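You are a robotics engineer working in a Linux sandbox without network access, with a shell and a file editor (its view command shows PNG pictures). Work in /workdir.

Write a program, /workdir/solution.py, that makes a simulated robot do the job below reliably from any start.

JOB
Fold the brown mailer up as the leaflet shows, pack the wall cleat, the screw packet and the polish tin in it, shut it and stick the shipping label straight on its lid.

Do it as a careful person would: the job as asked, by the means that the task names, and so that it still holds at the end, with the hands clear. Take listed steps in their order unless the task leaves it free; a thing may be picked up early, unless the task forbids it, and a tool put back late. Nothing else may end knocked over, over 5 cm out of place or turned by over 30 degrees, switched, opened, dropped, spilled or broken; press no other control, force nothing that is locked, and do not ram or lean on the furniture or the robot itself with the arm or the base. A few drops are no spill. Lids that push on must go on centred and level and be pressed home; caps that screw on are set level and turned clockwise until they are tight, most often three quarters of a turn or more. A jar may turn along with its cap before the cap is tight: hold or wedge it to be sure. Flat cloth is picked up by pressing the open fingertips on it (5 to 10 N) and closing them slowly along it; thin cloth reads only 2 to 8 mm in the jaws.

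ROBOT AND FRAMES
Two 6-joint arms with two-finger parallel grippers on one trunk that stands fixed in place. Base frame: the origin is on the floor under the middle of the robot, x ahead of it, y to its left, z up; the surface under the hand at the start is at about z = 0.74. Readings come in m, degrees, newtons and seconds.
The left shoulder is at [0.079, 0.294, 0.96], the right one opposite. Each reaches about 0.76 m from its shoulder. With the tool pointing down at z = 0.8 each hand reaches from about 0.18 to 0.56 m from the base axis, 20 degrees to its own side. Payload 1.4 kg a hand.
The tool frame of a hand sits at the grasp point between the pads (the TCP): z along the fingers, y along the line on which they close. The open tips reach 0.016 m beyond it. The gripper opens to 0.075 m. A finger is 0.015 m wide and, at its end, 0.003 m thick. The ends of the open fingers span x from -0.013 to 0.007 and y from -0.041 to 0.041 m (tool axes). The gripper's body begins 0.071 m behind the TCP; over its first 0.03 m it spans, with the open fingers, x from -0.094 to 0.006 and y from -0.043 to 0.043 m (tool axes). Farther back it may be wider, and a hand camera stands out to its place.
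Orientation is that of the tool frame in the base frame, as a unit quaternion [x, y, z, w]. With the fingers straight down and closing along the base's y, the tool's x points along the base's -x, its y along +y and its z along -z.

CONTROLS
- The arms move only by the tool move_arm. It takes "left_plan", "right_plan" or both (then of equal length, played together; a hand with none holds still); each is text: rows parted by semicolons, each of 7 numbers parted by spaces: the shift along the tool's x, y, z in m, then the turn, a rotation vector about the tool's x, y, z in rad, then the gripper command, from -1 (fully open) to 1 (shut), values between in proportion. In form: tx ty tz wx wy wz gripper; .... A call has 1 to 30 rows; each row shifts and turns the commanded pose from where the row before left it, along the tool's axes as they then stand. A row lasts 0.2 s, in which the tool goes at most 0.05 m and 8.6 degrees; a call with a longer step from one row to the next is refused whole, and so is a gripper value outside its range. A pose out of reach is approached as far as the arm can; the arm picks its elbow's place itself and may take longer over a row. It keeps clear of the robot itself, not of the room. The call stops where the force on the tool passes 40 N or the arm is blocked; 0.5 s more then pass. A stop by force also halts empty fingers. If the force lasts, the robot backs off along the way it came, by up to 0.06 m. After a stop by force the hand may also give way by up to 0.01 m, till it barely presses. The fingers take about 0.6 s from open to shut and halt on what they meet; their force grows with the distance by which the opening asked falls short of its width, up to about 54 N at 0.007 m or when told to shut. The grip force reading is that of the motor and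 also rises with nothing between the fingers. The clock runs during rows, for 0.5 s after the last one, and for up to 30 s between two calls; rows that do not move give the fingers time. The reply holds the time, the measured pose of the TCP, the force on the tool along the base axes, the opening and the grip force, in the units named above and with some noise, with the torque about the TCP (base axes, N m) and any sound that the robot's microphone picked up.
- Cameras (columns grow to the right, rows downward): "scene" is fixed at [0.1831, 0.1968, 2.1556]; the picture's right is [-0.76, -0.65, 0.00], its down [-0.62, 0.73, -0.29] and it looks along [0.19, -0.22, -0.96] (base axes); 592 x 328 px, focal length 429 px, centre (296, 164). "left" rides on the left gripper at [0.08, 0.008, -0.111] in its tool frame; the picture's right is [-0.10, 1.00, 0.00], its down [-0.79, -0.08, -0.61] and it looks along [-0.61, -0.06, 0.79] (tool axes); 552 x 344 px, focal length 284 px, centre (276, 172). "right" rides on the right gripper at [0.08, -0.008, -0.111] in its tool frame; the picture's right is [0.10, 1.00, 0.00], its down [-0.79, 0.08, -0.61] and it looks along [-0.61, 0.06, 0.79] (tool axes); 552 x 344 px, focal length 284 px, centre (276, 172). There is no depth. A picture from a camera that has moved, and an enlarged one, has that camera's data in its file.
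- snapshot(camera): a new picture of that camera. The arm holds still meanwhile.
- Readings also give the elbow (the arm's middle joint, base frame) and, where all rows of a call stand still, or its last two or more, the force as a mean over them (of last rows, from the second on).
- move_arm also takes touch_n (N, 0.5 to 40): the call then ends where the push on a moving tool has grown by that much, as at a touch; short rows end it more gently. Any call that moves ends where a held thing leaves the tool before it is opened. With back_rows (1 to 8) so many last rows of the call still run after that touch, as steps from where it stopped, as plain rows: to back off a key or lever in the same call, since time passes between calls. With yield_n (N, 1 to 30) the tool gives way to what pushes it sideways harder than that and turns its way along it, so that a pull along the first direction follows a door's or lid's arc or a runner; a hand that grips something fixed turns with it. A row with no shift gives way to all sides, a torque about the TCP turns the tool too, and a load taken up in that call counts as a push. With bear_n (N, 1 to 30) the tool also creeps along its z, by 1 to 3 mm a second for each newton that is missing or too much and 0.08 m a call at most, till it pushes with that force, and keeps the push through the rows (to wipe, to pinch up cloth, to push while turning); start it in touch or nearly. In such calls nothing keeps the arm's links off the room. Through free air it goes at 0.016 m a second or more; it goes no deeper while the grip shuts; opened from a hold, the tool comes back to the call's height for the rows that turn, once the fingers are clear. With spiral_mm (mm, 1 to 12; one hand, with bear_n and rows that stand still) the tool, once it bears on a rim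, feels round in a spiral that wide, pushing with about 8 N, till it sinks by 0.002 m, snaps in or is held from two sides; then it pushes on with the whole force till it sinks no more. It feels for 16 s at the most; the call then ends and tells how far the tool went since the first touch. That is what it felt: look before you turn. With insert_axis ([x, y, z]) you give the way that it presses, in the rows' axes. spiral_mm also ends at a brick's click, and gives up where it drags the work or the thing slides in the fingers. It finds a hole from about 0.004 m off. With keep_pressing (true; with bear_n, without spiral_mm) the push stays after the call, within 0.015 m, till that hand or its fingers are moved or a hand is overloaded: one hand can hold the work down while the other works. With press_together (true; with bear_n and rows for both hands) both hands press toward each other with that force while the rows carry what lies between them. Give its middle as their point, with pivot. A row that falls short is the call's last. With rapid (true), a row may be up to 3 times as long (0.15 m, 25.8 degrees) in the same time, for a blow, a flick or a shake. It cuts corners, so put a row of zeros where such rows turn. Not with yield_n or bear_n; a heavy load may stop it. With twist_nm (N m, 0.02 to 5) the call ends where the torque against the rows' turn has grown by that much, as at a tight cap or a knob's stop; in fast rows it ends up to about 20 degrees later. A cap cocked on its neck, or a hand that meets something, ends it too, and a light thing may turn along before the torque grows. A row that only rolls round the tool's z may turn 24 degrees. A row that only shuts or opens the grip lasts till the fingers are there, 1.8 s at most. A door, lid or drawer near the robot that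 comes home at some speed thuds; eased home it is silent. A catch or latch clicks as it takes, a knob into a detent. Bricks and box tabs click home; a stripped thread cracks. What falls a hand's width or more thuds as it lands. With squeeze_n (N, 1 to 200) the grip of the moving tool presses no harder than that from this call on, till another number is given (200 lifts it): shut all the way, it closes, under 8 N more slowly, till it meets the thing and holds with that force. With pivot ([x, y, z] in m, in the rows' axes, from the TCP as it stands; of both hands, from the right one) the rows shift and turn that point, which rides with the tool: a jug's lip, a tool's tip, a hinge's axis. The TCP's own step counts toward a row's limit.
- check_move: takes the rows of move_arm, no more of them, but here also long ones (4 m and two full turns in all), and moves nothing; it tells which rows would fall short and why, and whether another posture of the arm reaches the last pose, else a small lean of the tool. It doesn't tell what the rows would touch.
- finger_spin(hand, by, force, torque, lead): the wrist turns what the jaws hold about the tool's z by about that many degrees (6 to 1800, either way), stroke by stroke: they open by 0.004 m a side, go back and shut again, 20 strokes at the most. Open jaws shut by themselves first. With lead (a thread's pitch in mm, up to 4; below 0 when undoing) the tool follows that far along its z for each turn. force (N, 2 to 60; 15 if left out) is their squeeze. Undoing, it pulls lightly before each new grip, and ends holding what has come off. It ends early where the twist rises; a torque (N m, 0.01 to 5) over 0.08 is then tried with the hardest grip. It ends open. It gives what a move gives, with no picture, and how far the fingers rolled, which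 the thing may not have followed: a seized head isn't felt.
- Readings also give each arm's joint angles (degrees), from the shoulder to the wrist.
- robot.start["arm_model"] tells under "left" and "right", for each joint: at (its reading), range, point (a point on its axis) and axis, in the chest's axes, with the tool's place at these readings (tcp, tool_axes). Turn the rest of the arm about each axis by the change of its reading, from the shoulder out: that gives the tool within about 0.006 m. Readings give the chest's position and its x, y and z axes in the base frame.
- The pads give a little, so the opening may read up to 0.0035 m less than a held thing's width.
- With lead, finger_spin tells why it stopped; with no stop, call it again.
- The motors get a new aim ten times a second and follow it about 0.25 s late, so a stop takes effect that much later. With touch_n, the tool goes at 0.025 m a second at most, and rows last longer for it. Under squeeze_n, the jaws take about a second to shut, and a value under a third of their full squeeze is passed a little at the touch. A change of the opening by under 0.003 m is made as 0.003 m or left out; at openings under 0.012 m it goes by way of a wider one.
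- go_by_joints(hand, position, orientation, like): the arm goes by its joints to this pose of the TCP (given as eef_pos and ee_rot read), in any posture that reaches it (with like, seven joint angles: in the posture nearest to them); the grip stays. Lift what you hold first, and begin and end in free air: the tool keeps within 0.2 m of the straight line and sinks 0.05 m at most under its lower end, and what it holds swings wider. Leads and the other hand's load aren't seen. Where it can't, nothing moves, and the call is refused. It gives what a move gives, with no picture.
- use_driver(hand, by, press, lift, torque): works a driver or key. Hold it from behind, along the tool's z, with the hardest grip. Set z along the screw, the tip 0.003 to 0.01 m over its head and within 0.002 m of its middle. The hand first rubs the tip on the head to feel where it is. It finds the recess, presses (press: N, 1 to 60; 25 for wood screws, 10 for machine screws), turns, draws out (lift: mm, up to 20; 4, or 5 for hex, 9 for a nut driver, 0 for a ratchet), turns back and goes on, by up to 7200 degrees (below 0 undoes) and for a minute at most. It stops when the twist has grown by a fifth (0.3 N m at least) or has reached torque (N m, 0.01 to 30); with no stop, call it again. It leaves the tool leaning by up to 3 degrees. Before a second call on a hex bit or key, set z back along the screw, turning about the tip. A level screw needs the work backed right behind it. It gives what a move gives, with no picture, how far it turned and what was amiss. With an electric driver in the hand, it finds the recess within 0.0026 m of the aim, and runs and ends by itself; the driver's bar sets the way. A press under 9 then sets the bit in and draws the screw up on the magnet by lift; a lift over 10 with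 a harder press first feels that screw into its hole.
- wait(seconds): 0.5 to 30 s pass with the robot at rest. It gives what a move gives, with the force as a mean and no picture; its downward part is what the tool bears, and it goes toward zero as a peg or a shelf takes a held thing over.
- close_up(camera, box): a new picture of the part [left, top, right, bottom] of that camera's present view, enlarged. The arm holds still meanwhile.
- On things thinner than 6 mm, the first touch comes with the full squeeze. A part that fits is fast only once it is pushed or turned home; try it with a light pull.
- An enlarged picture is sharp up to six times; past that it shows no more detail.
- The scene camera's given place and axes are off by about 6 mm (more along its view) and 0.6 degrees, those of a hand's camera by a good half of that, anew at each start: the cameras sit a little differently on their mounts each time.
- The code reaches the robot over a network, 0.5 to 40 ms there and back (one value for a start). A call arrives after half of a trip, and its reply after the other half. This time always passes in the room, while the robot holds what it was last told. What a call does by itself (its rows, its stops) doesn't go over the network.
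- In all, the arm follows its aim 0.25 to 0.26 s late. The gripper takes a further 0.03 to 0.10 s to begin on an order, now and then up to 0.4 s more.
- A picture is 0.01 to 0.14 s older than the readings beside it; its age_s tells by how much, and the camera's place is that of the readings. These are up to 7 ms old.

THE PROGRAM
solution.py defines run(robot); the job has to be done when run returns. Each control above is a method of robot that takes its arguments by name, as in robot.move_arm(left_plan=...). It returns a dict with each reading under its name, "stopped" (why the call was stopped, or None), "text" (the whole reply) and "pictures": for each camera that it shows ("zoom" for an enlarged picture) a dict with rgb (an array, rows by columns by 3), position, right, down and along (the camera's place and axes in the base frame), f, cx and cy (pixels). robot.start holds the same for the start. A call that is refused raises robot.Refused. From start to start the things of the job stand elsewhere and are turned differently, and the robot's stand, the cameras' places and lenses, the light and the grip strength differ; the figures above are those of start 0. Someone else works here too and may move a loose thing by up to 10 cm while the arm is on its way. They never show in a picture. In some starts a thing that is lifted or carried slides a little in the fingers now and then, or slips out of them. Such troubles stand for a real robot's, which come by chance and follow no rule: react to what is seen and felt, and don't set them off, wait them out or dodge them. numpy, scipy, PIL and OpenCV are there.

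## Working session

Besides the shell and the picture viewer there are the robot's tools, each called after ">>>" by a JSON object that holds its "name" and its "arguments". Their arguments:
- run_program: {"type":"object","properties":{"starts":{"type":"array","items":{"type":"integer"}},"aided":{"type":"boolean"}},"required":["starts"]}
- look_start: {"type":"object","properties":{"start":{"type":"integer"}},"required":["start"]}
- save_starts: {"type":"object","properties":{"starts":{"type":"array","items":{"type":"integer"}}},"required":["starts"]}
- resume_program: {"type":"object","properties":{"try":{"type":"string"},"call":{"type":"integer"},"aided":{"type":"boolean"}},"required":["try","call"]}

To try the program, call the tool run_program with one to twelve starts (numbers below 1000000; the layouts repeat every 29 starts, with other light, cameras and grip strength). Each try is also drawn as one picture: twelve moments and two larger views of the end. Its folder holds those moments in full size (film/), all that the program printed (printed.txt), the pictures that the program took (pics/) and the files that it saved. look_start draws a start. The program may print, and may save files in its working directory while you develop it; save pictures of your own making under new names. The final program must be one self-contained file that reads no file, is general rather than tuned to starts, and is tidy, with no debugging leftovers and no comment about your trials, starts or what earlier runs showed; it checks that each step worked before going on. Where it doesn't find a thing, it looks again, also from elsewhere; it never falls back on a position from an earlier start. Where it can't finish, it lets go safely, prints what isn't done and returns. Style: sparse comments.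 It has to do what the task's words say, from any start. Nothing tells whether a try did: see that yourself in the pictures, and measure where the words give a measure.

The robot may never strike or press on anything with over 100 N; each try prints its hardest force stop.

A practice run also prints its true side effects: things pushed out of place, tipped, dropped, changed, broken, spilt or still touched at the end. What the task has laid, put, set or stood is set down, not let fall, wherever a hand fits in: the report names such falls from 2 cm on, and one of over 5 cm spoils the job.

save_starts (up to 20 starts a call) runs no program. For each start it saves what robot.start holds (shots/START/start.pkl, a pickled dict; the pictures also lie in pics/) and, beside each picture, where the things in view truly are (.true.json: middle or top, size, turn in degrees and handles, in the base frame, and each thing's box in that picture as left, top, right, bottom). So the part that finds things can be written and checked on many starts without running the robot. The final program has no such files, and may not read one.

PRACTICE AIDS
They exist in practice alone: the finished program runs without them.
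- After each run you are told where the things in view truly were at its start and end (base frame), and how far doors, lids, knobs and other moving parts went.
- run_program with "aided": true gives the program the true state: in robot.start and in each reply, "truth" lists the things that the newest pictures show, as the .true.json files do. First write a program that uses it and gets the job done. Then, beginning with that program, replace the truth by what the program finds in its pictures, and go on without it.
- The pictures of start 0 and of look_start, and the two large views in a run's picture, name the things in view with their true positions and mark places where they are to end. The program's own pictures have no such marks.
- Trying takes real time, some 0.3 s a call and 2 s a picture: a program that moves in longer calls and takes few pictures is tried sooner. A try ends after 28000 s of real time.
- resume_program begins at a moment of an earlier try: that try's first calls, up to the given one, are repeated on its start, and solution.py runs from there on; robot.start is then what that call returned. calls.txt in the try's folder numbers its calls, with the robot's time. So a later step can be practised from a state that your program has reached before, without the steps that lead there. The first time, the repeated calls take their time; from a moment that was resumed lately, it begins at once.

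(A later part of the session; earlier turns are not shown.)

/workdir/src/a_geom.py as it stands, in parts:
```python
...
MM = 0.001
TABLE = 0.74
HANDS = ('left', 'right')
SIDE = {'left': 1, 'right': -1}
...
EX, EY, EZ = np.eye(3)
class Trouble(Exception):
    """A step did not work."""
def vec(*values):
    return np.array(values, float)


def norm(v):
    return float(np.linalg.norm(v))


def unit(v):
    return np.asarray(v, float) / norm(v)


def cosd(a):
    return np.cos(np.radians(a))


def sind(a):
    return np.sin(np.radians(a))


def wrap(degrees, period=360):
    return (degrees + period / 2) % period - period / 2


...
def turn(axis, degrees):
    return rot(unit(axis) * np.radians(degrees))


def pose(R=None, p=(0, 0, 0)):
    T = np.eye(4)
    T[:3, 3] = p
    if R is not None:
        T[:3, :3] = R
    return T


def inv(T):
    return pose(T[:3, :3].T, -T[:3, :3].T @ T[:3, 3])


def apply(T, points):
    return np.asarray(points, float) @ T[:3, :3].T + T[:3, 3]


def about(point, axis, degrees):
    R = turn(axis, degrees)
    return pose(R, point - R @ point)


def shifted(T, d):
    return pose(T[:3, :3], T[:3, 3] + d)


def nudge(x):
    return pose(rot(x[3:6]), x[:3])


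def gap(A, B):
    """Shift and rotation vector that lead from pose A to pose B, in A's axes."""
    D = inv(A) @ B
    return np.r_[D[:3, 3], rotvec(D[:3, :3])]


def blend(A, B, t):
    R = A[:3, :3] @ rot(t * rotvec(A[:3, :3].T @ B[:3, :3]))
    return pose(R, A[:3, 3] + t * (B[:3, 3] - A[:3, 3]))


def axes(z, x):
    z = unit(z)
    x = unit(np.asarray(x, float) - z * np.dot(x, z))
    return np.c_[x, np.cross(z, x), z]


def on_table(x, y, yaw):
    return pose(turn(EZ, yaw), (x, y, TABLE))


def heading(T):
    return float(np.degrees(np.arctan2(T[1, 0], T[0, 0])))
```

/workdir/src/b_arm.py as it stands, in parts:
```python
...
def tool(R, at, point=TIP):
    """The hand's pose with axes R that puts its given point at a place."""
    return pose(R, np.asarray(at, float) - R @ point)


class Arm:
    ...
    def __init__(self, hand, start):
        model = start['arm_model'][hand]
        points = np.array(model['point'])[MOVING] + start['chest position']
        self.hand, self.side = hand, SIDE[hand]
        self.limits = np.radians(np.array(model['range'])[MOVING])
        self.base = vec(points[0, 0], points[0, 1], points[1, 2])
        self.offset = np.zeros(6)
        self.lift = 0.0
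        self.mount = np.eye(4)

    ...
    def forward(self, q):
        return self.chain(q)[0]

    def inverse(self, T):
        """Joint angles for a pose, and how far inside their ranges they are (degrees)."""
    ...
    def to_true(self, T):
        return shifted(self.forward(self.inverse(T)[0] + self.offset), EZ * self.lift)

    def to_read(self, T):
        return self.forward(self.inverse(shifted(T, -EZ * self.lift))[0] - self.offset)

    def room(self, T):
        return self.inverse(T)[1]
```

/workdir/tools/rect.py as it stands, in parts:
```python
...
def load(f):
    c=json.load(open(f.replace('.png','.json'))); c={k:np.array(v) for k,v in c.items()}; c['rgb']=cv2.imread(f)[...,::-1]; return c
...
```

View /workdir/v/a.png

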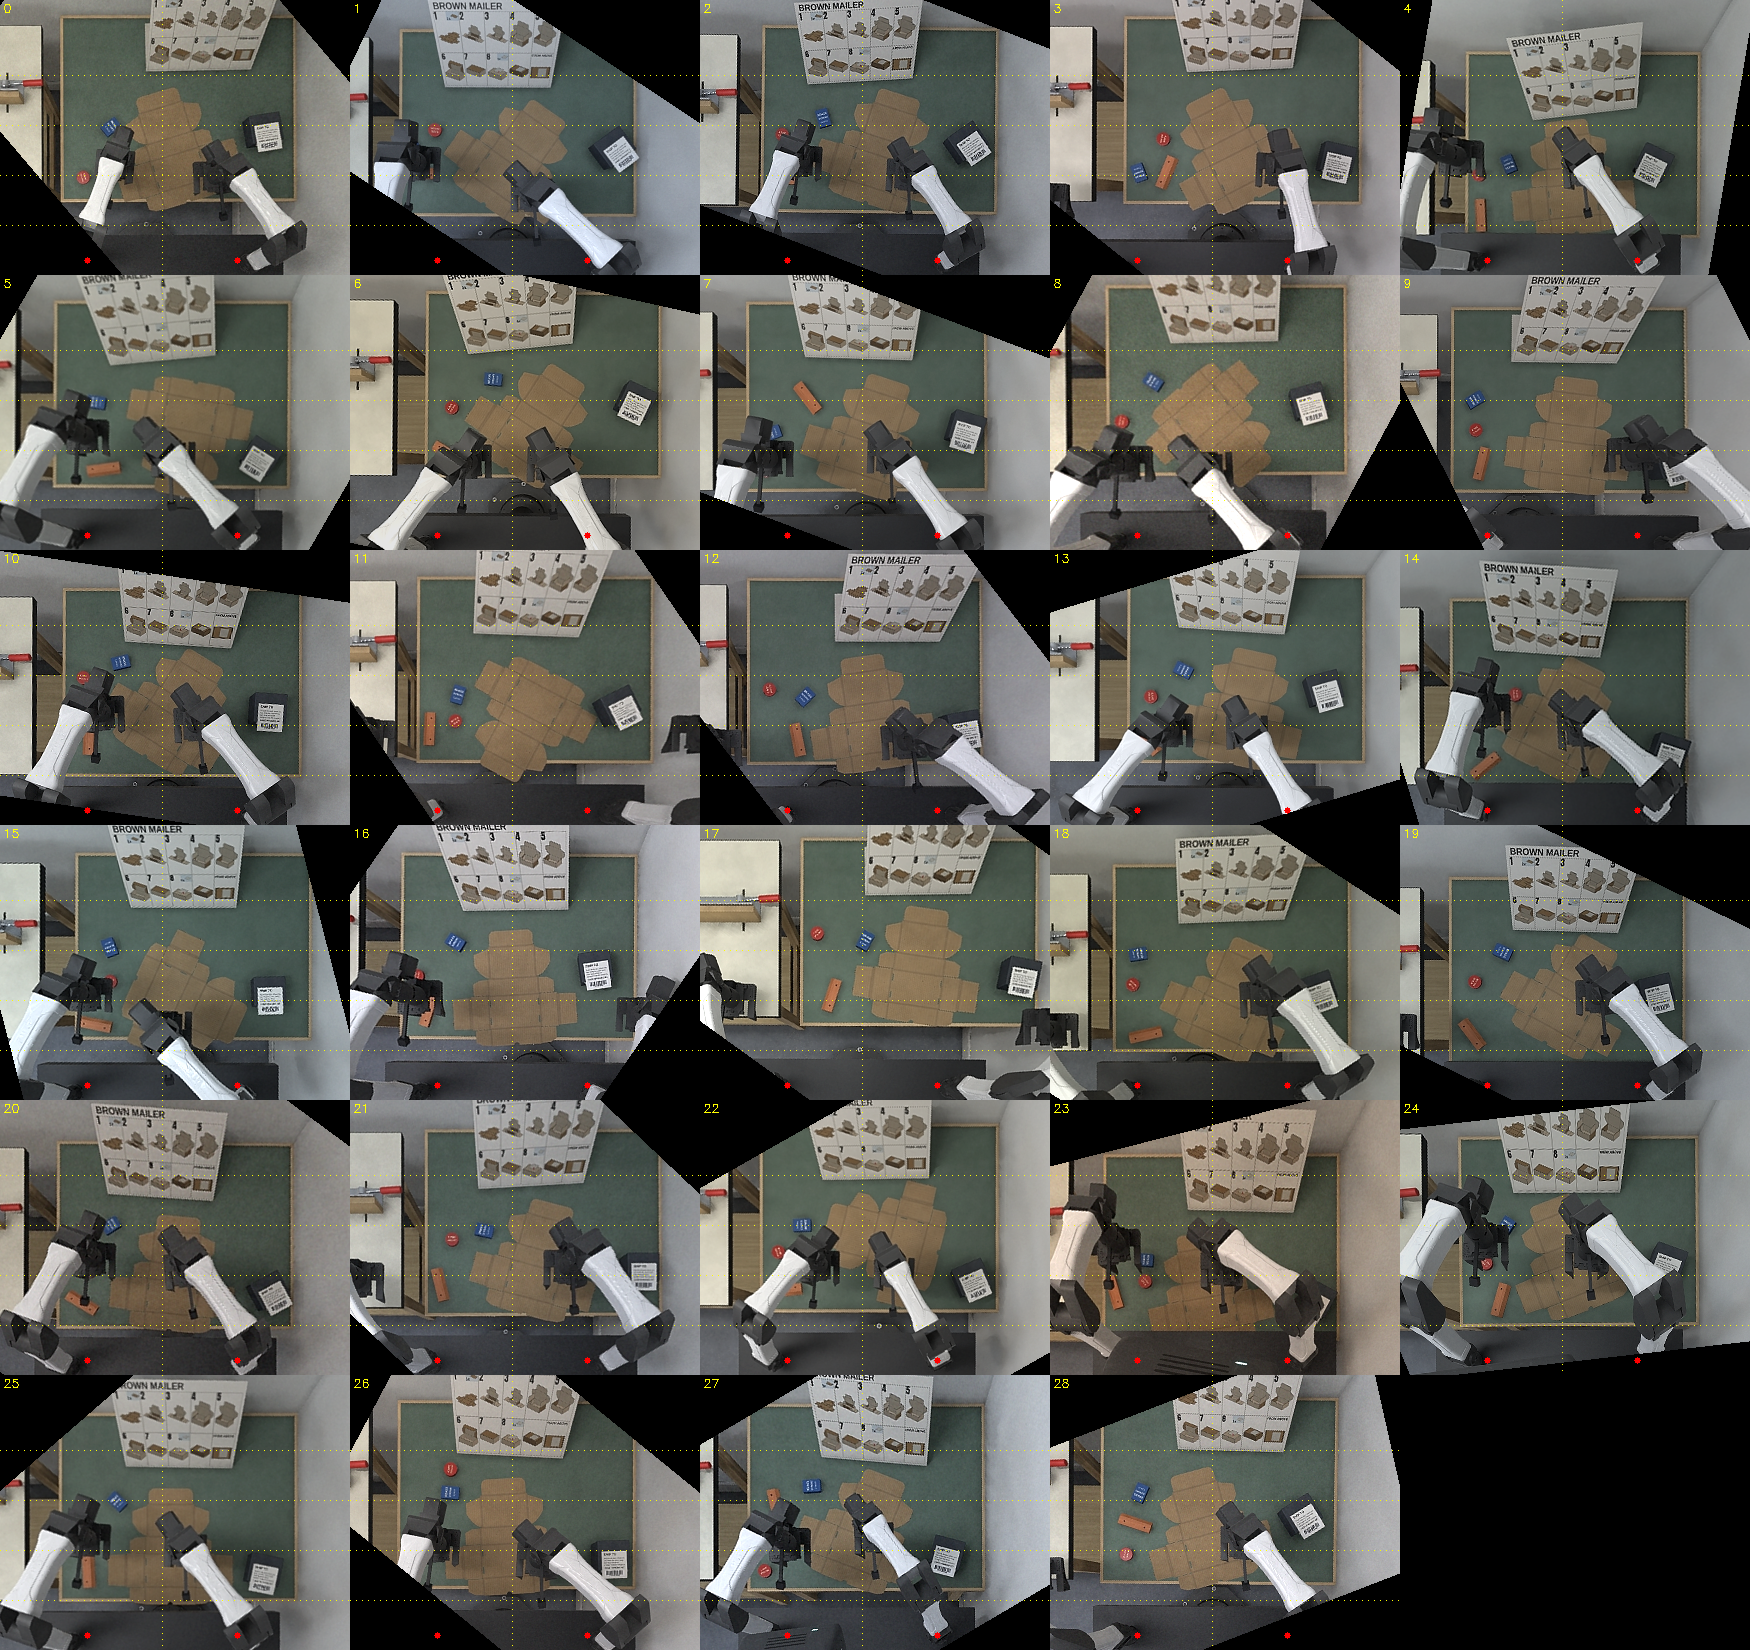

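```bash
cd /workdir && cat > src/c_mailer.py <<'E'

# ---------------------------------------------------------------- the mailer's shape

CARD = 3 * MM


def both_sides(half):
    return half + [(-x, y) for x, y in half[::-1]]


def blank_panels():
    """name: (parent, hinge point, hinge axis, outline). x runs to the right, y to the lid; mm."""
    panels = {
        'floor': (None, (0, 0), (1, 0), both_sides([(103.3, -65.6), (103.3, 65.6)])),
        'front': ('floor', (0, -65.6), (-1, 0), both_sides([(100.4, -134.3), (100.4, -65.6)])),
        'back': ('floor', (0, 65.6), (1, 0), both_sides([(100.4, 65.6), (100.4, 134.5)])),
        'lid': ('back', (0, 134.5), (1, 0), both_sides([(92.4, 134.5), (92.4, 262.4)])),
        'tuck': ('lid', (0, 262.4), (1, 0), both_sides(
            [(87.5, 262.4), (87.5, 303), (85.8, 311.5), (81, 318.8), (74, 323.7), (65.5, 325.4)])),
    }
    ear = [(100.4, 69), (157.5, 69), (161.5, 73), (161.5, 117), (137, 130.4), (100.4, 132.7)]
    sided = {
        'outer': ('floor', 103.3, [(103.3, -66.8), (172.4, -66.8), (172.4, 66.8), (103.3, 66.8)]),
        'top': ('outer', 172.4, [(172.4, -62.6), (179.1, -62.4), (179.1, 62.4), (172.4, 62.6)]),
        'inner': ('top', 179.1, [(179.1, -62.4), (246.4, -60), (246.4, -48), (249.4, -46), (249.4, -24),
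                                 (246.4, -22), (246.4, 22), (249.4, 24), (249.4, 46), (246.4, 48),
                                 (246.4, 60), (179.1, 62.4)]),
        'back ear': ('back', 100.4, ear),
        'front ear': ('front', 100.4, [(x, -y) for x, y in ear[::-1]]),
        'wing': ('lid', 92.4, [(92.4, 138), (103, 139.8), (112, 143.5), (121, 149.8), (130, 158.5), (138, 168.5),
                               (145, 179.5), (152, 191.5), (152, 234.8), (92.4, 255.5)]),
    }
    for name, (parent, x, outline) in sided.items():
        for hand in HANDS:
            s = -SIDE[hand]
            panels[f'{hand} {name}'] = (f'{hand} {parent}' if parent in sided else parent, (s * x, 0), (0, -s),
                                        [(s * u, v) for u, v in outline][::s])
    return {name: (parent, vec(*point, 1.5) * MM, vec(*axis, 0), np.array(outline, float) * MM)
            for name, (parent, point, axis, outline) in panels.items()}


PANELS = blank_panels()
NAMES = list(PANELS)


def inside(outline, points):
    """Which of the 2-D points lie within a polygon."""
    a, b = outline, np.roll(outline, -1, 0)
    x, y = points[..., 0, None], points[..., 1, None]
    spans = (a[:, 1] > y) != (b[:, 1] > y)
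    cross = a[:, 0] + (y - a[:, 1]) * (b[:, 0] - a[:, 0]) / (b[:, 1] - a[:, 1] + 1e-12)
    return (spans & (x < cross)).sum(-1) % 2 == 1


def rim_samples(step=4 * MM):
    """Points on the cut edges: panel index, place and outward normal in the flat blank."""
    index, places, normals = [], [], []
    for k, name in enumerate(NAMES):
        outline = PANELS[name][3]
        for a, b in zip(outline, np.roll(outline, -1, 0)):
            if norm(b - a) < 5 * MM:
                continue
            count, along = max(1, int(norm(b - a) / step)), unit(b - a)
            for t in (np.arange(count) + 0.5) / count:
                index.append(k)
                places.append(np.r_[a + t * (b - a), CARD / 2])
                normals.append((along[1], -along[0], 0))
    return np.array(index), np.array(places), np.array(normals)


RIM_PANEL, RIM, RIM_OUT = rim_samples()


class Mailer:
    """Where the mailer's floor lies and how far each panel is folded (degrees)."""

    def __init__(self, place, angles=None):
        self.place = place
        self.angles = dict.fromkeys(NAMES, 0.0) | (angles or {})

    def folded(self, angles):
        return Mailer(self.place, self.angles | angles)

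    def frames(self):
        frames = {}
        for name, (parent, point, axis, _) in PANELS.items():
            frames[name] = frames[parent] @ about(point, axis, self.angles[name]) if parent else self.place
        return frames

    def at(self, x, y, z=0.0, panel='floor'):
        frame = self.place if panel == 'floor' else self.frames()[panel]
        return apply(frame, vec(x, y, z) * MM)

    def way(self, x, y, z=0.0):
        return self.place[:3, :3] @ vec(x, y, z)

    def hidden(self, eye, points, frames, but=None):
        """Which points have card between them and the eye."""
        covered = np.zeros(len(points), bool)
        for k, name in enumerate(NAMES):
            back = inv(frames[name])
            e, p = apply(back, eye), apply(back, points)
            t = (CARD / 2 - e[2]) / (p[:, 2] - e[2] + 1e-12)
            before = (t > 0) & ((1 - t) * np.linalg.norm(p - e, axis=1) > 2 * MM)
            if but is not None:
                before &= but != k
            covered[before] |= inside(PANELS[name][3], (e + t[:, None] * (p - e))[before, :2])
        return covered

E
cat > src/d_vision.py <<'E'

# ---------------------------------------------------------------- seeing

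class View:
    """A picture with its camera's pose T (columns: right, down, along)."""

    def __init__(self, picture, camera):
        self.camera, self.rgb = camera, picture['rgb']
        self.f, self.centre = picture['f'], vec(picture['cx'], picture['cy'])
        u, _, vt = np.linalg.svd(np.c_[picture['right'], picture['down'], picture['along']])
        self.given = pose(u @ vt, picture['position'])
        self.T = self.given
        self.size = vec(*self.rgb.shape[1::-1])
        smooth = cv2.GaussianBlur(self.rgb.astype(np.float32), (0, 0), 0.7)
        self.light = smooth.mean(2)
        self.warm = (smooth[..., 0] - smooth[..., 1]) / (self.light + 10)
        self.yellow = (smooth[..., 1] - smooth[..., 2]) / (self.light + 10)

    def project(self, points, T=None):
        d = apply(inv(self.T if T is None else T), points)
        return self.centre + self.f * d[..., :2] / np.maximum(d[..., 2:], 1e-3)

    def rays(self, pixels):
        d = (np.asarray(pixels, float) - self.centre) / self.f
        return np.concatenate([d, np.ones(d.shape[:-1] + (1,))], -1) @ self.T[:3, :3].T

    def on_level(self, pixels, z):
        d = self.rays(pixels)
        return self.T[:3, 3] + d * ((z - self.T[2, 3]) / d[..., 2:])

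    def sample(self, image, pixels, outside=np.nan):
        return map_coordinates(image, [pixels[..., 1] - 0.5, pixels[..., 0] - 0.5], order=1, cval=outside)


def grid(low, high, step, z):
    x, y = np.meshgrid(np.arange(low[0], high[0], step), np.arange(low[1], high[1], step))
    return np.stack([x, y, np.full_like(x, z)], -1)


def find_blank(view):
    """Best match of the flat blank's shape to the card-coloured part of the scene: pose and score."""
    step, low = 4 * MM, vec(-0.25, -0.85)
    pixels = view.project(grid(low, (1.15, 0.75), step, TABLE))
    warm, yellow = view.sample(view.warm, pixels, 0), view.sample(view.yellow, pixels, 0)
    green = warm < -0.08
    card = (warm > 0.1) & (warm < 0.45) & (yellow > 0.1)
    evidence = (card * 1.0 - green * 1.0).astype(np.float32)
    best = (-np.inf, None)
    for yaw in range(-180, 180, 3):
        shape = np.zeros((181, 181), np.uint8)
        for panel in PANELS.values():
            corners = panel[3] @ turn(EZ, yaw)[:2, :2].T / step + 90
            cv2.fillPoly(shape, [np.round(corners * 16).astype(np.int32)], 1, shift=4)
        ring = cv2.dilate(shape, np.ones((9, 9), np.uint8)) - shape
        match = cv2.matchTemplate(evidence, shape.astype(np.float32) - ring, cv2.TM_CCORR)
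        _, score, _, spot = cv2.minMaxLoc(match)
        score /= shape.sum() + ring.sum()
        if score > best[0]:
            best = (score, on_table(*(low + (vec(*spot) + 90) * step), yaw))
    return best[1], best[0]


def rim_in_view(view, mailer, T):
    """The edge points that stand out against the background, and their outward normals."""
    frames = mailer.frames()
    stack = np.array([frames[name] for name in NAMES])[RIM_PANEL]
    points = np.einsum('nij,nj->ni', stack[:, :3, :3], RIM) + stack[:, :3, 3]
    out, up = np.einsum('nij,nj->ni', stack[:, :3, :3], RIM_OUT), stack[:, :3, 2]
    sight = T[:3, 3] - points
    lean = -np.sign((sight * out).sum(1) * (sight * up).sum(1))
    return points + up * (lean * CARD / 2)[:, None], out, up, frames


def edge_offsets(view, pixels, normals, span):
    """Along each normal, how far off the step from card colour to another lies, and its height."""
    s = np.arange(-span - 2, span + 2.01, 0.5)
    line = pixels[:, None] + s[:, None] * normals[:, None]
    warm = view.sample(view.warm, line)
    lit = view.sample(view.light, line, 0) > 0.4 * np.percentile(view.light, 75)
    drop = np.nan_to_num(warm[:, :-4] - warm[:, 4:]) * (lit[:, :-4] & lit[:, 4:] & (warm[:, :-4] < 0.5))
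    k, rows = np.clip(drop.argmax(1), 2, drop.shape[1] - 3), np.arange(len(pixels))
    near = np.stack([drop[rows, k + j] for j in range(-2, 3)], 1).clip(0) ** 2
    return s[2:-2][k] + 0.5 * (near @ np.arange(-2, 3)) / (near.sum(1) + 1e-9), drop[rows, k]


def fit_flat(views, mailer, spans, sd=(0.01, 0.05)):
    """Fits one camera's pose to the blank's outline: pose, its information matrix, points that fit."""
    T = start = views[0].T
    prior = np.diag(np.repeat(sd, 3) ** -2.0)
    flat = ~np.any([inside(panel[3], (RIM + 5 * MM * RIM_OUT)[:, :2]) for panel in PANELS.values()], 0)
    for span in spans:
        points, out, up, _ = rim_in_view(views[0], mailer, T)
        found = []
        for view in views:
            pixels = view.project(points, T)
            along = view.project(points + np.cross(up, out) * MM, T) - pixels
            normals = along[:, ::-1] * (1, -1) / (np.linalg.norm(along, axis=1)[:, None] + 1e-9)
            normals *= np.sign(((view.project(points + out * MM, T) - pixels) * normals).sum(1))[:, None]
            offset, height = edge_offsets(view, pixels, normals, span)
            ok = flat & (height > 0.1)
            found.append((view, points[ok], normals[ok], ((pixels * normals).sum(1) + offset)[ok]))

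        def misfit(T):
            return np.concatenate([(v.project(p, T) * n).sum(1) - aim for v, p, n, aim in found])

        for _ in range(4):
            r = misfit(T)
            J = np.stack([(misfit(T @ nudge(d)) - r) / 1e-5 for d in np.eye(6) * 1e-5], 1)
            w = 1 / (1 + (r / (0.15 * span)) ** 2) / (0.3 * span) ** 2
            info = J.T @ (J * w[:, None])
            T = T @ nudge(-np.linalg.solve(info + prior, J.T @ (w * r) + prior @ gap(start, T)))
    return T, info, int((np.abs(r) < 1).sum())


def fingertips(view, hand_pose):
    """Pixels of the two open fingers' points, or None where they do not stand out."""
    spots = []
    for side in (-1, 1):
        point = vec(5, side * 38.3, 16) * MM
        pixel, behind = view.project(apply(hand_pose, [point, point - EZ * 5 * MM + EY * side * MM]))
        scale = view.f / 284
        patch = pixel + grid((-16 * scale,) * 2, (16 * scale,) * 2, 0.25 * scale, 0)[..., :2]
        light = view.sample(view.light, patch, 255)
        dark, bright = np.percentile(light, 3), np.percentile(light, 60)
        if bright < 1.6 * dark + 8:
            return None
        count, labels, stats, _ = cv2.connectedComponentsWithStats((light < (dark + bright) / 2).astype(np.uint8))
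        finger = patch[labels == 1 + stats[1:, cv2.CC_STAT_AREA].argmax()]
        depth = finger @ unit(pixel - behind)
        spots.append(finger[depth > depth.max() - 1.5 * scale].mean(0))
    return np.array(spots)

E
cat > /tmp/t.py <<'E'
exec(''.join(open('/workdir/src/'+f).read() for f in ['a_geom.py','b_arm.py','c_mailer.py','d_vision.py']))
import pickle,json,time
np.set_printoptions(precision=1,suppress=True,linewidth=200)
X={h:[] for h in HANDS}
for i in range(29):
    s=pickle.load(open(f'/workdir/shots/{i}/start.pkl','rb'))
    th={t['name']:t for t in json.load(open(f'/workdir/shots/{i}/pics/000_scene.true.json'))['things']}
    v=View(s['pictures']['scene'],'scene'); t=time.time(); P,sc=find_blank(v); t=time.time()-t
    T,info,n=fit_flat([v],Mailer(P),(5,3,2,2))
    m=th['brown mailer']
    o=''
    for h in HANDS:
        w=View(s['pictures'][h],h); H=pose(Rotation.from_quat(s[h+'_ee_rot']).as_matrix(),s[h+'_eef_pos'])
        f=fingertips(w,H); C=inv(H)@w.T
        o+=' '+h[0]+str(C[:3,3]*1000)
        if f is not None:
            d=w.rays(f)@H[:3,:3]; d/=d[:,2:]
            k=0.0766/(d[1,1]-d[0,1]); pts=C[:3,3]+k*d; X[h].append(pts.mean(0)*1000); o+=str(pts.mean(0)*1000)
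    print(i,'%.2f'%sc,(P[:2,3]-m['centre'][:2])*1000,'%.0f'%wrap(heading(P)-m['yaw']),n,o)
print(t,[(np.median(X[h],0),np.std(X[h],0)) for h in HANDS])
E
python3 /tmp/t.py
```

```text
0 0.70 [1. 5.] 1 221  l[  80.4    8.1 -110.9][ 5.7  0.9 15. ] r[  79.1   -9.6 -110.6]
1 0.69 [-8.  1.] -1 324  l[  80.5    7.8 -111.1][-5.  -2.5 24.9] r[  80.1   -5.6 -110.6][ 6.1  2.4 18.5]
2 0.69 [6. 5.] -1 293  l[  80.     8.1 -111. ][ 8.2 -0.4  9.1] r[  82.2   -8.9 -110.8][ 9.7 -4.2 11.6]
3 0.74 [-9.  4.] 0 285  l[  80.8    7.9 -111.3][-2.6 -4.3 36. ] r[  78.6   -8.7 -110.9][10.5 -1.6 11.4]
4 0.59 [ 6. -7.] 0 318  l[  80.     8.2 -111.3][ 5.5 -1.8 16.3] r[  81.6   -9.8 -110.8]
5 0.65 [  8. -17.] -2 261  l[  81.     7.8 -111.4][11.6  3.4 13.1] r[  79.    -6.2 -110.8][-0.6  1.6 26.5]
6 0.70 [-1. -3.] 0 285  l[  80.6    8.4 -110.7][ 2.2  2.  12.7] r[  79.9   -9.7 -110.7][ 3.8  2.  11.3]
7 0.68 [-6.  3.] 0 294  l[  80.5    8.4 -111.1][-5.5 -4.4 29.5] r[  81.    -9.4 -110.6][12.8 -1.6  8. ]
8 0.74 [11. 15.] 1 307  l[  80.4    7.7 -111.5][ 3.1 -2.8 13.2] r[  80.2   -5.8 -110.6][ 5.5  4.3 14.3]
9 0.84 [-13.  -7.] 1 323  l[  80.6    8.  -111.3][ 9.4  6.7 15.5] r[  78.9   -9.  -110.9][ 0.5 -1.1 16.4]
10 0.66 [ 2. -4.] -1 309  l[  79.9    7.8 -111.2][ 2.6  5.9 22.3] r[  81.9   -7.9 -110.6][ 2.9 -0.1 15.9]
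11 0.88 [  4. -18.] 1 330  l[  80.5    8.1 -111.4][ 4.   1.6 12.3] r[  78.4   -7.8 -110.4][-4.9 -3.4 35.4]
12 0.70 [2. 8.] 1 282  l[  80.7    7.7 -111.4][ 3.   0.1 21. ] r[  79.7   -6.3 -110.7][ 9.7 -4.2  8.9]
13 0.64 [  6. -15.] 0 271  l[  80.4    8.3 -110.9][ 3.5 -2.7 12.9] r[  81.2  -10.3 -110.8][ 8.3 -2.8 13.6]
14 0.59 [11. -2.] -1 285  l[  80.4    8.2 -110.9][ 7.5  0.3 19.7] r[  79.5   -9.5 -110.7][ 7.1 -1.5 13.6]
15 0.66 [-5. -0.] 0 296  l[  80.9    7.7 -111.1][7.1 0.9 8.9] r[  78.3   -6.8 -110.7][ 5.6  0.2 11.7]
16 0.88 [-1.  2.] -1 370  l[  80.3    8.4 -110.6][ 6.3 -0.6 17.3] r[  80.4   -9.  -110.8][ 4.4 -3.3 19. ]
17 0.88 [ 5. -4.] -1 374  l[  80.6    7.8 -111.3][-6.4 -1.2 54.7] r[  78.5   -7.3 -110.4][ 5.3  0.5 10.5]
18 0.72 [ 1. -3.] -1 259  l[  81.     7.3 -110.9][ 6.1 -2.9 13.2] r[  79.8   -6.7 -110.8][ 4.2  2.7 19. ]
19 0.71 [-1.  3.] -1 360  l[  80.1    7.7 -111. ][ 2.1  0.  16.3] r[  81.6   -7.2 -110.3][ 4.4 -1.1 19.5]
20 0.58 [-7. 25.] -1 240  l[  80.8    8.2 -111. ][10.2  2.1 12.4] r[  79.4   -7.6 -110.8][ 4.2 -1.5 17. ]
21 0.69 [-6.  1.] 0 249  l[  80.5    8.  -111. ] r[  78.8   -8.3 -110.6][ 0.9 -1.4 15.2]
22 0.70 [11.  4.] -1 298  l[  80.     7.7 -111.4][ 2.1  0.  18.4] r[  82.    -7.  -110.9][ 4.8  1.2 17.7]
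23 0.53 [-3. -7.] -1 169  l[  80.7    8.1 -110.8][ 4.6 -0.6 18.4] r[  78.9   -8.1 -110.6][ 7.9  1.5 10. ]
24 0.58 [7. 6.] 0 278  l[  80.6    7.6 -110.8][ 5.3  1.7 16.4] r[  80.6   -6.2 -110.7][ 2.8  3.8 22.8]
25 0.63 [4. 9.] 0 258  l[  80.3    7.9 -111.2] r[  81.9   -6.7 -110.9][ 9.3  4.2 14.8]
26 0.66 [3. 6.] -1 255  l[  80.6    7.9 -111.1][ 6.6  1.5 13.5] r[  81.3   -6.5 -110.7][ 6.2  1.7 10. ]
27 0.58 [-5.  6.] 0 277  l[  80.8    7.8 -110.9][ 2.8 -1.9 14.9] r[  78.1   -7.5 -110.5][ 6.3  0.  18.1]
28 0.70 [20.  0.] -1 307  l[  80.6    8.  -111. ][11.4 -7.  21.6] r[  78.5   -8.5 -110.8][8.9 0.9 8.8]
0.15398049354553223 [(array([ 4.6,  0. , 16.3]), array([4.6, 2.9, 9.2])), (array([ 5.5,  0. , 14.8]), array([3.7, 2.4, 5.9]))]
```

```bash
cd /workdir && cat > src/e_rig.py <<'E'

# ---------------------------------------------------------------- moving

DOWN = axes(-EZ, -EX)


def grip_for(width):
    return float(np.clip(1 - 2 * width / JAW, -1, 1))


class Rig:
    """The robot in calibrated coordinates."""

    def __init__(self, robot):
        self.robot, self.reply = robot, robot.start
        self.arm = {hand: Arm(hand, robot.start) for hand in HANDS}
        self.aim = {hand: self.read(hand) for hand in HANDS}
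        self.grip = dict.fromkeys(HANDS, -1.0)
        self.scene = View(robot.start['pictures']['scene'], 'scene')
        for hand in HANDS:
            self.arm[hand].camera = inv(self.read(hand)) @ View(robot.start['pictures'][hand], hand).given

    def read(self, hand):
        return pose(Rotation.from_quat(self.reply[hand + '_ee_rot']).as_matrix(), self.reply[hand + '_eef_pos'])

    def where(self, hand):
        return self.arm[hand].to_true(self.read(hand))

    def goal(self, hand):
        return self.arm[hand].to_true(self.aim[hand])

    def force(self, hand):
        return np.array(self.reply.get(hand + '_mean force', self.reply[hand + '_contact_force']))

    def width(self, hand):
        return self.reply[hand + '_grip_width']

    def move(self, paths, step=0.04, swing=7.5, rest=0, **options):
        """Plays lists of poses, or of (pose, jaw width), one list for each hand."""
        tracks = {hand: [] for hand in paths}
        last = {hand: self.goal(hand) for hand in paths}
        for k in range(max(map(len, paths.values()))):
            legs, count = {}, 1
            for hand, path in paths.items():
                target = path[min(k, len(path) - 1)]
                if isinstance(target, tuple):
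                    target, self.grip[hand] = target[0], grip_for(target[1])
                d = gap(last[hand], target)
                count = max(count, int(np.ceil(max(norm(d[:3]) / step, np.degrees(norm(d[3:])) / swing) - 1e-3)))
                legs[hand] = target
            for hand, target in legs.items():
                tracks[hand] += [(self.arm[hand].to_read(blend(last[hand], target, (i + 1) / count)), self.grip[hand])
                                 for i in range(count)]
                last[hand] = target
        for track in tracks.values():
            track += track[-1:] * rest
        self.play(tracks, **options)

    def play(self, tracks, **options):
        while any(tracks.values()):
            plans = {}
            for hand, track in tracks.items():
                rows = []
                for target, grip in track[:30]:
                    d = gap(self.aim[hand], target)
                    d *= min(1, 0.0495 / (norm(d[:3]) + 1e-9), 0.149 / (norm(d[3:]) + 1e-9))
                    rows.append(' '.join(f'{v:.6f}' for v in (*d, grip)))
                    self.aim[hand] = self.aim[hand] @ nudge(d)
                plans[hand + '_plan'] = ';'.join(rows)
                del track[:30]
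            self.reply = self.robot.move_arm(**plans, **options)
            text = self.reply['text']
            if self.reply['stopped'] or 'out of reach' in text:
                for hand in tracks:
                    self.aim[hand] = self.read(hand)
                raise Trouble(self.reply['stopped'] or text[text.index('out of reach'):].split('\n')[0])

    def go(self, hand, *path, **options):
        self.move({hand: list(path)}, **options)

    def look(self, camera, box=None):
        if box is None:
            view = View(self.robot.snapshot(camera=camera)['pictures'][camera], camera)
        else:
            view = View(self.robot.close_up(camera=camera, box=[int(v) for v in box])['pictures']['zoom'], camera)
        if camera == 'scene':
            view.T = self.scene.T
        else:
            arm = self.arm[camera]
            view.read = view.given @ inv(arm.camera)
            view.hand = arm.to_true(view.read)
            view.T = view.hand @ arm.camera @ arm.mount
        return view

    def zoom(self, points, margin=0.02):
        """An enlarged picture of the scene camera that holds these points."""
        pixels = self.scene.project(points)
        pad = margin * self.scene.f / norm(np.mean(points, 0) - self.scene.T[:3, 3])
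        size = self.scene.size
        half = size / 2 * np.clip(((np.ptp(pixels, axis=0) + 2 * pad) / size).max(), 1 / 6, 1)
        middle = np.clip((pixels.min(0) + pixels.max(0)) / 2, half, size - half)
        return self.look('scene', np.r_[middle - half, middle + half])

E
cat > src/f_calib.py <<'E'

# ---------------------------------------------------------------- calibration

def parked(hand):
    return tool(turn(EZ, SIDE[hand] * 5) @ DOWN, (0.27, SIDE[hand] * 0.32, 0.96))


def weigh(info, floor):
    """Whitening matrix for a pose measured with this information and some play."""
    covariance = np.linalg.inv(info + np.eye(6) * 1e-3) + np.diag(np.square(floor))
    return np.linalg.cholesky(np.linalg.inv(covariance)).T


def survey(rig):
    """Finds the blank; returns it with the scene camera's pose relative to it."""
    view = rig.look('scene')
    place, score = find_blank(view)
    if score < 0.4:
        raise Trouble('the flat mailer is not to be seen')
    mailer = Mailer(place)
    close = rig.zoom(apply(place, RIM))
    close.T = view.T = fit_flat([view], mailer, (5, 3, 2))[0]
    T, info, _ = fit_flat([close], mailer, (6, 3, 2, 2))
    return mailer, inv(place) @ T, info


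def sight_poses(hand, centre):
    s = SIDE[hand]
    for x, y, z, yaw, out, lean in ((0.00, 0.12, 0.15, 0, 0, 0), (0.00, 0.13, 0.07, -60, 0, -20),
                                    (0.06, 0.04, 0.10, -90, 25, 0), (-0.03, 0.02, 0.08, -40, 10, 25),
                                    (0.04, -0.03, 0.12, -45, 40, 0), (0.12, 0.10, 0.08, -10, 30, -20),
                                    (0.02, 0.10, 0.09, 35, 10, 0), (0.00, 0.06, 0.17, -20, 15, 10)):
        R = turn(EZ, s * yaw) @ turn(EY, -out) @ turn(EX, s * lean) @ DOWN
        yield tool(R, (centre[0] + x, centre[1] + s * y, TABLE + z))


def calibrate(rig):
    """Fits joint offsets and camera mounts to pictures of the flat blank."""
    rig.move({hand: [(parked(hand), JAW)] for hand in HANDS})
    mailer, scene, scene_info = survey(rig)
    centre = np.clip(mailer.at(0, 60)[:2] - (0.05, 0), (0.33, -0.06), (0.38, 0.06))
    shots, tips = [], {hand: [] for hand in HANDS}
    for hand in HANDS:
        arm = rig.arm[hand]
        for target in sight_poses(hand, centre):
            if arm.room(target) < 4:
                continue
            rig.go(hand, target, rest=2)
            view = rig.look(hand)
            T, info, count = fit_flat([view], mailer, (30, 20, 12, 6, 3, 2))
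            spots = fingertips(view, view.hand)
            if spots is not None:
                tips[hand].append((spots - view.centre) / view.f)
            if count > 50:
                shots.append((arm, arm.inverse(view.read)[0], inv(mailer.place) @ T,
                              weigh(info, [1.2 * MM] * 3 + [0.005] * 3)))
        rig.go(hand, parked(hand))
    scene_weight = weigh(scene_info, [0.2 * MM] * 3 + [0.0002] * 3)
    spread = np.r_[np.tile([0.03] * 6 + [0.003] * 3 + [0.005] * 3 + [0.002], 2), [0.006] * 3 + [0.008] * 3, [0.05] * 3]

    def take(x):
        for hand, part in zip(HANDS, (x[:13], x[13:26])):
            arm = rig.arm[hand]
            arm.offset, arm.mount, arm.lift = part[:6].copy(), nudge(part[6:12]), part[12]
        rig.scene.T = rig.scene.given @ nudge(x[26:32])
        return mailer.place @ nudge(vec(x[32], x[33], 0, 0, 0, x[34]))

    def misfit(x):
        place = take(x)
        r = [x / spread, scene_weight @ gap(place @ scene, rig.scene.T)]
        for arm, q, seen, weight in shots:
            camera = shifted(arm.forward(q + arm.offset), EZ * arm.lift) @ arm.camera @ arm.mount
            r.append(weight @ gap(place @ seen, camera))
        for hand in HANDS:
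            arm = rig.arm[hand]
            d = apply(inv(arm.camera @ arm.mount), vec((5.5, -38.3, 15.5), (5.5, 38.3, 15.5)) * MM)
            r.append(((d[:, :2] / d[:, 2:] - np.median(tips[hand], 0)) / 0.001).ravel())
        return np.concatenate(r)

    fit = least_squares(misfit, np.zeros(35), x_scale=spread, loss='soft_l1', f_scale=2)
    mailer.place = take(fit.x)
    print('calib', len(shots), np.sqrt(np.mean(fit.fun ** 2)), np.degrees(fit.x[:6]), np.degrees(fit.x[13:19]), fit.x[6:9] * 1000, fit.x[19:22] * 1000, fit.x[[12, 25]] * 1000, mailer.place[:3, 3] * 1000, heading(mailer.place), [np.std(tips[h], 0).max() * 284 for h in HANDS])
    return mailer

E
cat > src/x_dev.py <<'E'

# ---- dev harness
import pickle, base64, traceback
np.set_printoptions(precision=1, suppress=True, linewidth=200)
class Counter:
    def __init__(s, robot, n=0): s._r = robot; s.n = n; s.start = robot.start; s.Refused = robot.Refused; s.truth = {}; s.views = []
    def __getattr__(s, name):
        f = getattr(s._r, name)
        def g(**kw):
            s.n += 1
            r = f(**kw)
            for t in r.get('truth', []) or []:
                s.truth[t['name']] = t; t['call'] = s.n
            for l in r['text'].split('\n'):
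                if any(w in l for w in ('sound', 'click', 'thud', 'heard', 'crack')): print('  [%d] %s' % (s.n, l))
            return r
        return g
def save(name, rig, **more):
    r = rig.robot; rig.robot = None
    pickle.dump((r.n, rig, more), open('ck_%s.pkl' % name, 'wb')); rig.robot = r
    print('CK', name, r.n, 't', rig.reply['time_s'])
def restore(robot):
    n, rig, more = pickle.loads(base64.b64decode(STATE))
    rig.robot = Counter(robot, n); return rig, more
SHORT = lambda n: n.replace('brown mailer ', '').replace('left ', 'L').replace('right ', 'R').replace(' wall', '').replace('wall ', '').replace('lid wing', 'wing').replace(' flap', '')
def tell(rig, tag='', cams=('scene',), pts=None):
    r = rig.robot; n0 = r.n
    for c in cams:
        if c == 'scene' and pts is not None: rig.zoom(pts)
        else: rig.look(c)
    T = {k: t for k, t in r.truth.items() if t['call'] > n0}
    m = T.get('brown mailer')
    print('[%d] %s' % (r.n, tag), m and (m['centre'], m['yaw'], m['tilt']), ' '.join('%s=%.0f' % (SHORT(k), t['now']) for k, t in sorted(T.items()) if 'now' in t and abs(t['now']) > 0.7))
def tipat(rig, m, h, point=TIP):
    return apply(inv(m.place), apply(rig.where(h), point)) * 1000
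E
cat > tools/build.py <<'E'
import sys,glob,base64,os
os.chdir('/workdir')
src=''.join(open(f).read() for f in sorted(glob.glob('src/[a-w]_*.py')))+open('src/x_dev.py').read()
if len(sys.argv)>2:
    b=open(sys.argv[2],'rb').read(); src+='STATE=%r\n'%base64.b64encode(b).decode()
    import pickletools
    for op,arg,_ in pickletools.genops(b):
        if op.name.startswith('BININT'): print('resume call',arg); break
src+=open(sys.argv[1]).read()
compile(src,'solution.py','exec'); open('solution.py','w').write(src)
E
python3 - <<'E'
import re
s=open('/workdir/src/x_dev.py').read()
s=s.replace("""    r = rig.robot; rig.robot = None
    pickle.dump((r.n, rig, more), open('ck_%s.pkl' % name, 'wb')); rig.robot = r
""","""    r = rig.robot
    st = dict(aim=rig.aim, grip=rig.grip, reply={k: v for k, v in rig.reply.items() if k not in ('pictures', 'arm_model')}, arm={h: vars(a) for h, a in rig.arm.items()},
              scene={k: v for k, v in vars(rig.scene).items() if k in ('camera', 'f', 'centre', 'given', 'T', 'size')})
    st['extra'] = {k: v for k, v in vars(rig).items() if k not in ('robot', 'aim', 'grip', 'reply', 'arm', 'scene')}
    more = {k: (('M', vars(v)) if isinstance(v, Mailer) else v) for k, v in more.items()}
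    pickle.dump((r.n, st, more), open('ck_%s.pkl' % name, 'wb'))
""").replace("""    n, rig, more = pickle.loads(base64.b64decode(STATE))
    rig.robot = Counter(robot, n); return rig, more
""","""    n, st, more = pickle.loads(base64.b64decode(STATE))
    rig = mk(Rig, dict(aim=st['aim'], grip=st['grip'], reply=st['reply'], arm={h: mk(Arm, a) for h, a in st['arm'].items()}, scene=mk(View, st['scene']), **st['extra']))
    more = {k: (mk(Mailer, v[1]) if isinstance(v, tuple) and isinstance(v[0], str) and v[0] == 'M' else v) for k, v in more.items()}
    rig.robot = Counter(robot, n) if robot else None
    return rig, more
def mk(c, d):
    o = c.__new__(c); vars(o).update(d); return o
""")
open('/workdir/src/x_dev.py','w').write(s)
E
cat > src/x1.py <<'E'
def run(robot):
    rig=Rig(Counter(robot)); m=calibrate(rig); save('cal',rig,m=m)
    for h,x,y in (('left',-60,0),('right',60,0),('left',-270,0)):
        for z in (30,8,5,3,1,-1,-3,-5,-7):
            rig.go(h,(tool(DOWN,m.at(x,y,z)),0),rest=2)
            if z<10: print(h,z,tipat(rig,m,h),rig.force(h)[2])
        rig.go(h,tool(DOWN,m.at(x,y,50)),parked(h))
    tell(rig)
E
python3 tools/build.py src/x1.py
```

```text
(no output)
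```

>>> {"name": "run_program", "arguments": {"starts": [16], "aided": true}}

```text
start 16: the program ran to its end; ended at 88 s after 68 calls; force stops 0; side effects: none; picture: runs/008_start16/film.png
truly, at the start (base frame, m): brown mailer middle [0.359, -0.008, 0.741], turned -86.0 degrees; wall cleat middle [0.361, 0.336, 0.748], turned 73.0 degrees; brown mailer inside top [0.363, -0.008, 0.743], turned -86.0 degrees; screw packet middle [0.631, 0.23, 0.748], turned -30.0 degrees; polish tin middle [0.496, 0.379, 0.748], turned -11.0 degrees; shipping label middle [0.49, -0.328, 0.815], turned -81.0 degrees; brown mailer left inner wall middle [0.345, 0.204, 0.741], turned to 0.0 degrees (shut 90.0, open 0.0); brown mailer left wall top middle [0.347, 0.167, 0.741], turned to 0.0 degrees (shut 90.0, open 0.0); brown mailer left outer wall middle [0.35, 0.129, 0.741], turned to 0.0 degrees (shut 90.0, open 0.0); brown mailer left front ear middle [0.252, 0.114, 0.741], turned to -0.0 degrees (shut 90.0, open 0.0); brown mailer left back ear middle [0.449, 0.128, 0.741], turned to 0.0 degrees (shut 90.0, open 0.0); brown mailer right inner wall middle [0.373, -0.221, 0.741], turned to 0.0 degrees (shut 90.0, open 0.0); label feeder middle [0.522, -0.323, 0.777], turned -81.0 degrees; brown mailer left lid wing middle [0.55, 0.123, 0.741], turned to 0.0 degrees (shut 90.0, open 0.0); brown mailer front wall middle [0.26, -0.015, 0.741], turned to 0.0 degrees (shut 90.0, open 0.0); brown mailer right wall top middle [0.371, -0.184, 0.741], turned to 0.0 degrees (shut 90.0, open 0.0)
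truly, at the end (base frame, m): brown mailer middle [0.359, -0.008, 0.742], turned -86.0 degrees; wall cleat middle [0.361, 0.336, 0.748], turned 73.0 degrees; brown mailer inside top [0.363, -0.008, 0.743], turned -86.0 degrees; screw packet middle [0.631, 0.23, 0.748], turned -30.0 degrees; polish tin middle [0.496, 0.379, 0.748], turned -11.0 degrees; shipping label middle [0.49, -0.328, 0.815], turned -81.0 degrees; brown mailer left inner wall middle [0.345, 0.204, 0.742], turned to -0.0 degrees (shut 90.0, open 0.0); brown mailer right inner wall middle [0.373, -0.221, 0.742], turned to -0.0 degrees (shut 90.0, open 0.0); brown mailer left wall top middle [0.347, 0.167, 0.742], turned to -0.0 degrees (shut 90.0, open 0.0); brown mailer right wall top middle [0.371, -0.184, 0.742], turned to -0.0 degrees (shut 90.0, open 0.0); brown mailer right front ear middle [0.269, -0.144, 0.742], turned to 0.0 degrees (shut 90.0, open 0.0); brown mailer left outer wall middle [0.35, 0.129, 0.742], turned to 0.0 degrees (shut 90.0, open 0.0); brown mailer left front ear middle [0.252, 0.114, 0.742], turned to 0.0 degrees (shut 90.0, open 0.0); brown mailer right outer wall middle [0.368, -0.146, 0.742], turned to 0.0 degrees (shut 90.0, open 0.0); label feeder middle [0.522, -0.323, 0.777], turned -81.0 degrees; brown mailer left back ear middle [0.449, 0.128, 0.742], turned to 0.0 degrees (shut 90.0, open 0.0)
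truly, parts that move: brown mailer left inner wall turns from 90 (shut) to 0 (open) degrees: 0 at the start, 0 to 0 on the way, -0 at the end; brown mailer left wall top turns from 90 (shut) to 0 (open) degrees: 0 at the start, 0 to 0 on the way, -0 at the end; brown mailer left outer wall turns from 90 (shut) to 0 (open) degrees: 0 at the start, 0 to 0 on the way, 0 at the end; brown mailer left front ear turns from 90 (shut) to 0 (open) degrees: -0 at the start, -0 to -0 on the way, 0 at the end; brown mailer left back ear turns from 90 (shut) to 0 (open) degrees: 0 at the start, 0 to 0 on the way, 0 at the end; brown mailer right inner wall turns from 90 (shut) to 0 (open) degrees: 0 at the start, 0 to 0 on the way, -0 at the end; brown mailer left lid wing turns from 90 (shut) to 0 (open) degrees: 0 at the start, 0 to 0 on the way, 0 at the end; brown mailer front wall turns from 90 (shut) to 0 (open) degrees: 0 at the start, 0 to 0 on the way, 0 at the end
calib 16 0.7243729111393921 [-2.1  0.2  0.4  1.5 -1.1 -0. ] [ 1.3 -0.5  0.5 -1.8  0.5  1.5] [ 0.8  1.4 -1. ] [ 2.9  1.4 -3.5] [-0.1 -0.7] [358.4  -1.8 740. ] -84.89488107450819 [np.float64(0.1419881083317629), np.float64(0.13333058448724686)]
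CK cal 37 t 44.5
left 8 [-58.8  -1.8  10.3] 1.79
left 5 [-58.9  -1.8   6.7] 2.19
left 3 [-58.9  -1.3   4.7] 1.63
left 1 [-59.6  -1.5   3.2] 1.84
left -1 [-59.8  -1.7   2.2] 5.82
left -3 [-59.8  -2.    1.8] 8.16
left -5 [-60.   -1.9   1.5] 12.14
left -7 [-59.7  -2.4   1.1] 15.39
right 8 [59.9  0.7  8.8] 1.59
right 5 [59.6  1.1  6.2] 2.12
right 3 [59.8 -0.   3.8] 1.95
right 1 [59.7  0.2  3. ] 3.42
right -1 [59.7  0.1  2.6] 7.35
right -3 [60.2 -0.1  2.4] 10.17
right -5 [60.  -0.5  1.9] 14.12
right -7 [59.6 -0.8  1.5] 18.05
left 8 [-269.4   -0.6    6.9] 1.44
left 5 [-269.8    0.     4.5] 1.82
left 3 [-269.2   -0.     2.9] 1.73
left 1 [-269.9    0.4    2.5] 1.99
left -1 [-269.5   -0.4   -0. ] 1.77
left -3 [-270.2   -0.8   -2. ] 3.67
left -5 [-270.4   -0.8   -2.3] 8.53
left -7 [-270.7   -1.1   -2.7] 14.58
[68]  ([0.359, -0.008, 0.742], -86.0, 0)
```

```bash
cd /workdir && cat > src/x1.py <<'E'
def run(robot):
    rig,st=restore(robot); m=st['m']; W=m.way
    rig.go('right',(tool(turn(EZ,20)@DOWN,m.at(40,0,40)),0)); rig.go('right',tool(turn(EZ,20)@DOWN,m.at(40,0,-5)),step=0.01)
    print(rig.force('right'))
    phi=50
    R=axes(W(cosd(phi),0,-sind(phi)),W(0,-1,0))
    print(rig.arm['left'].room(tool(R,m.at(-260,0,0))))
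    rig.go('left',(tool(R,m.at(-262,0,40)),0)); rig.go('left',tool(R,m.at(-262,0,-4)),step=0.01,rest=2); print(tipat(rig,m,'left'),rig.force('left'))
    P=apply(m.place,vec((-270,-70,0),(-100,70,60))*MM)
    for x,z in ((-250,-4),(-244,-4),(-240,-4),(-238,0),(-238,5),(-237,10),(-234,16),(-228,22),(-215,22),(-200,22),(-180,25),(-160,25)):
        rig.go('left',tool(R,m.at(x,0,z)),step=0.005,rest=2); print((x,z),tipat(rig,m,'left'),rig.force('left'),end=' '); tell(rig,'',cams=('left',))
    tell(rig,'',pts=P)
E
python3 tools/build.py src/x1.py runs/008_start16/ck_cal.pkl
```

```text
resume call 37
```

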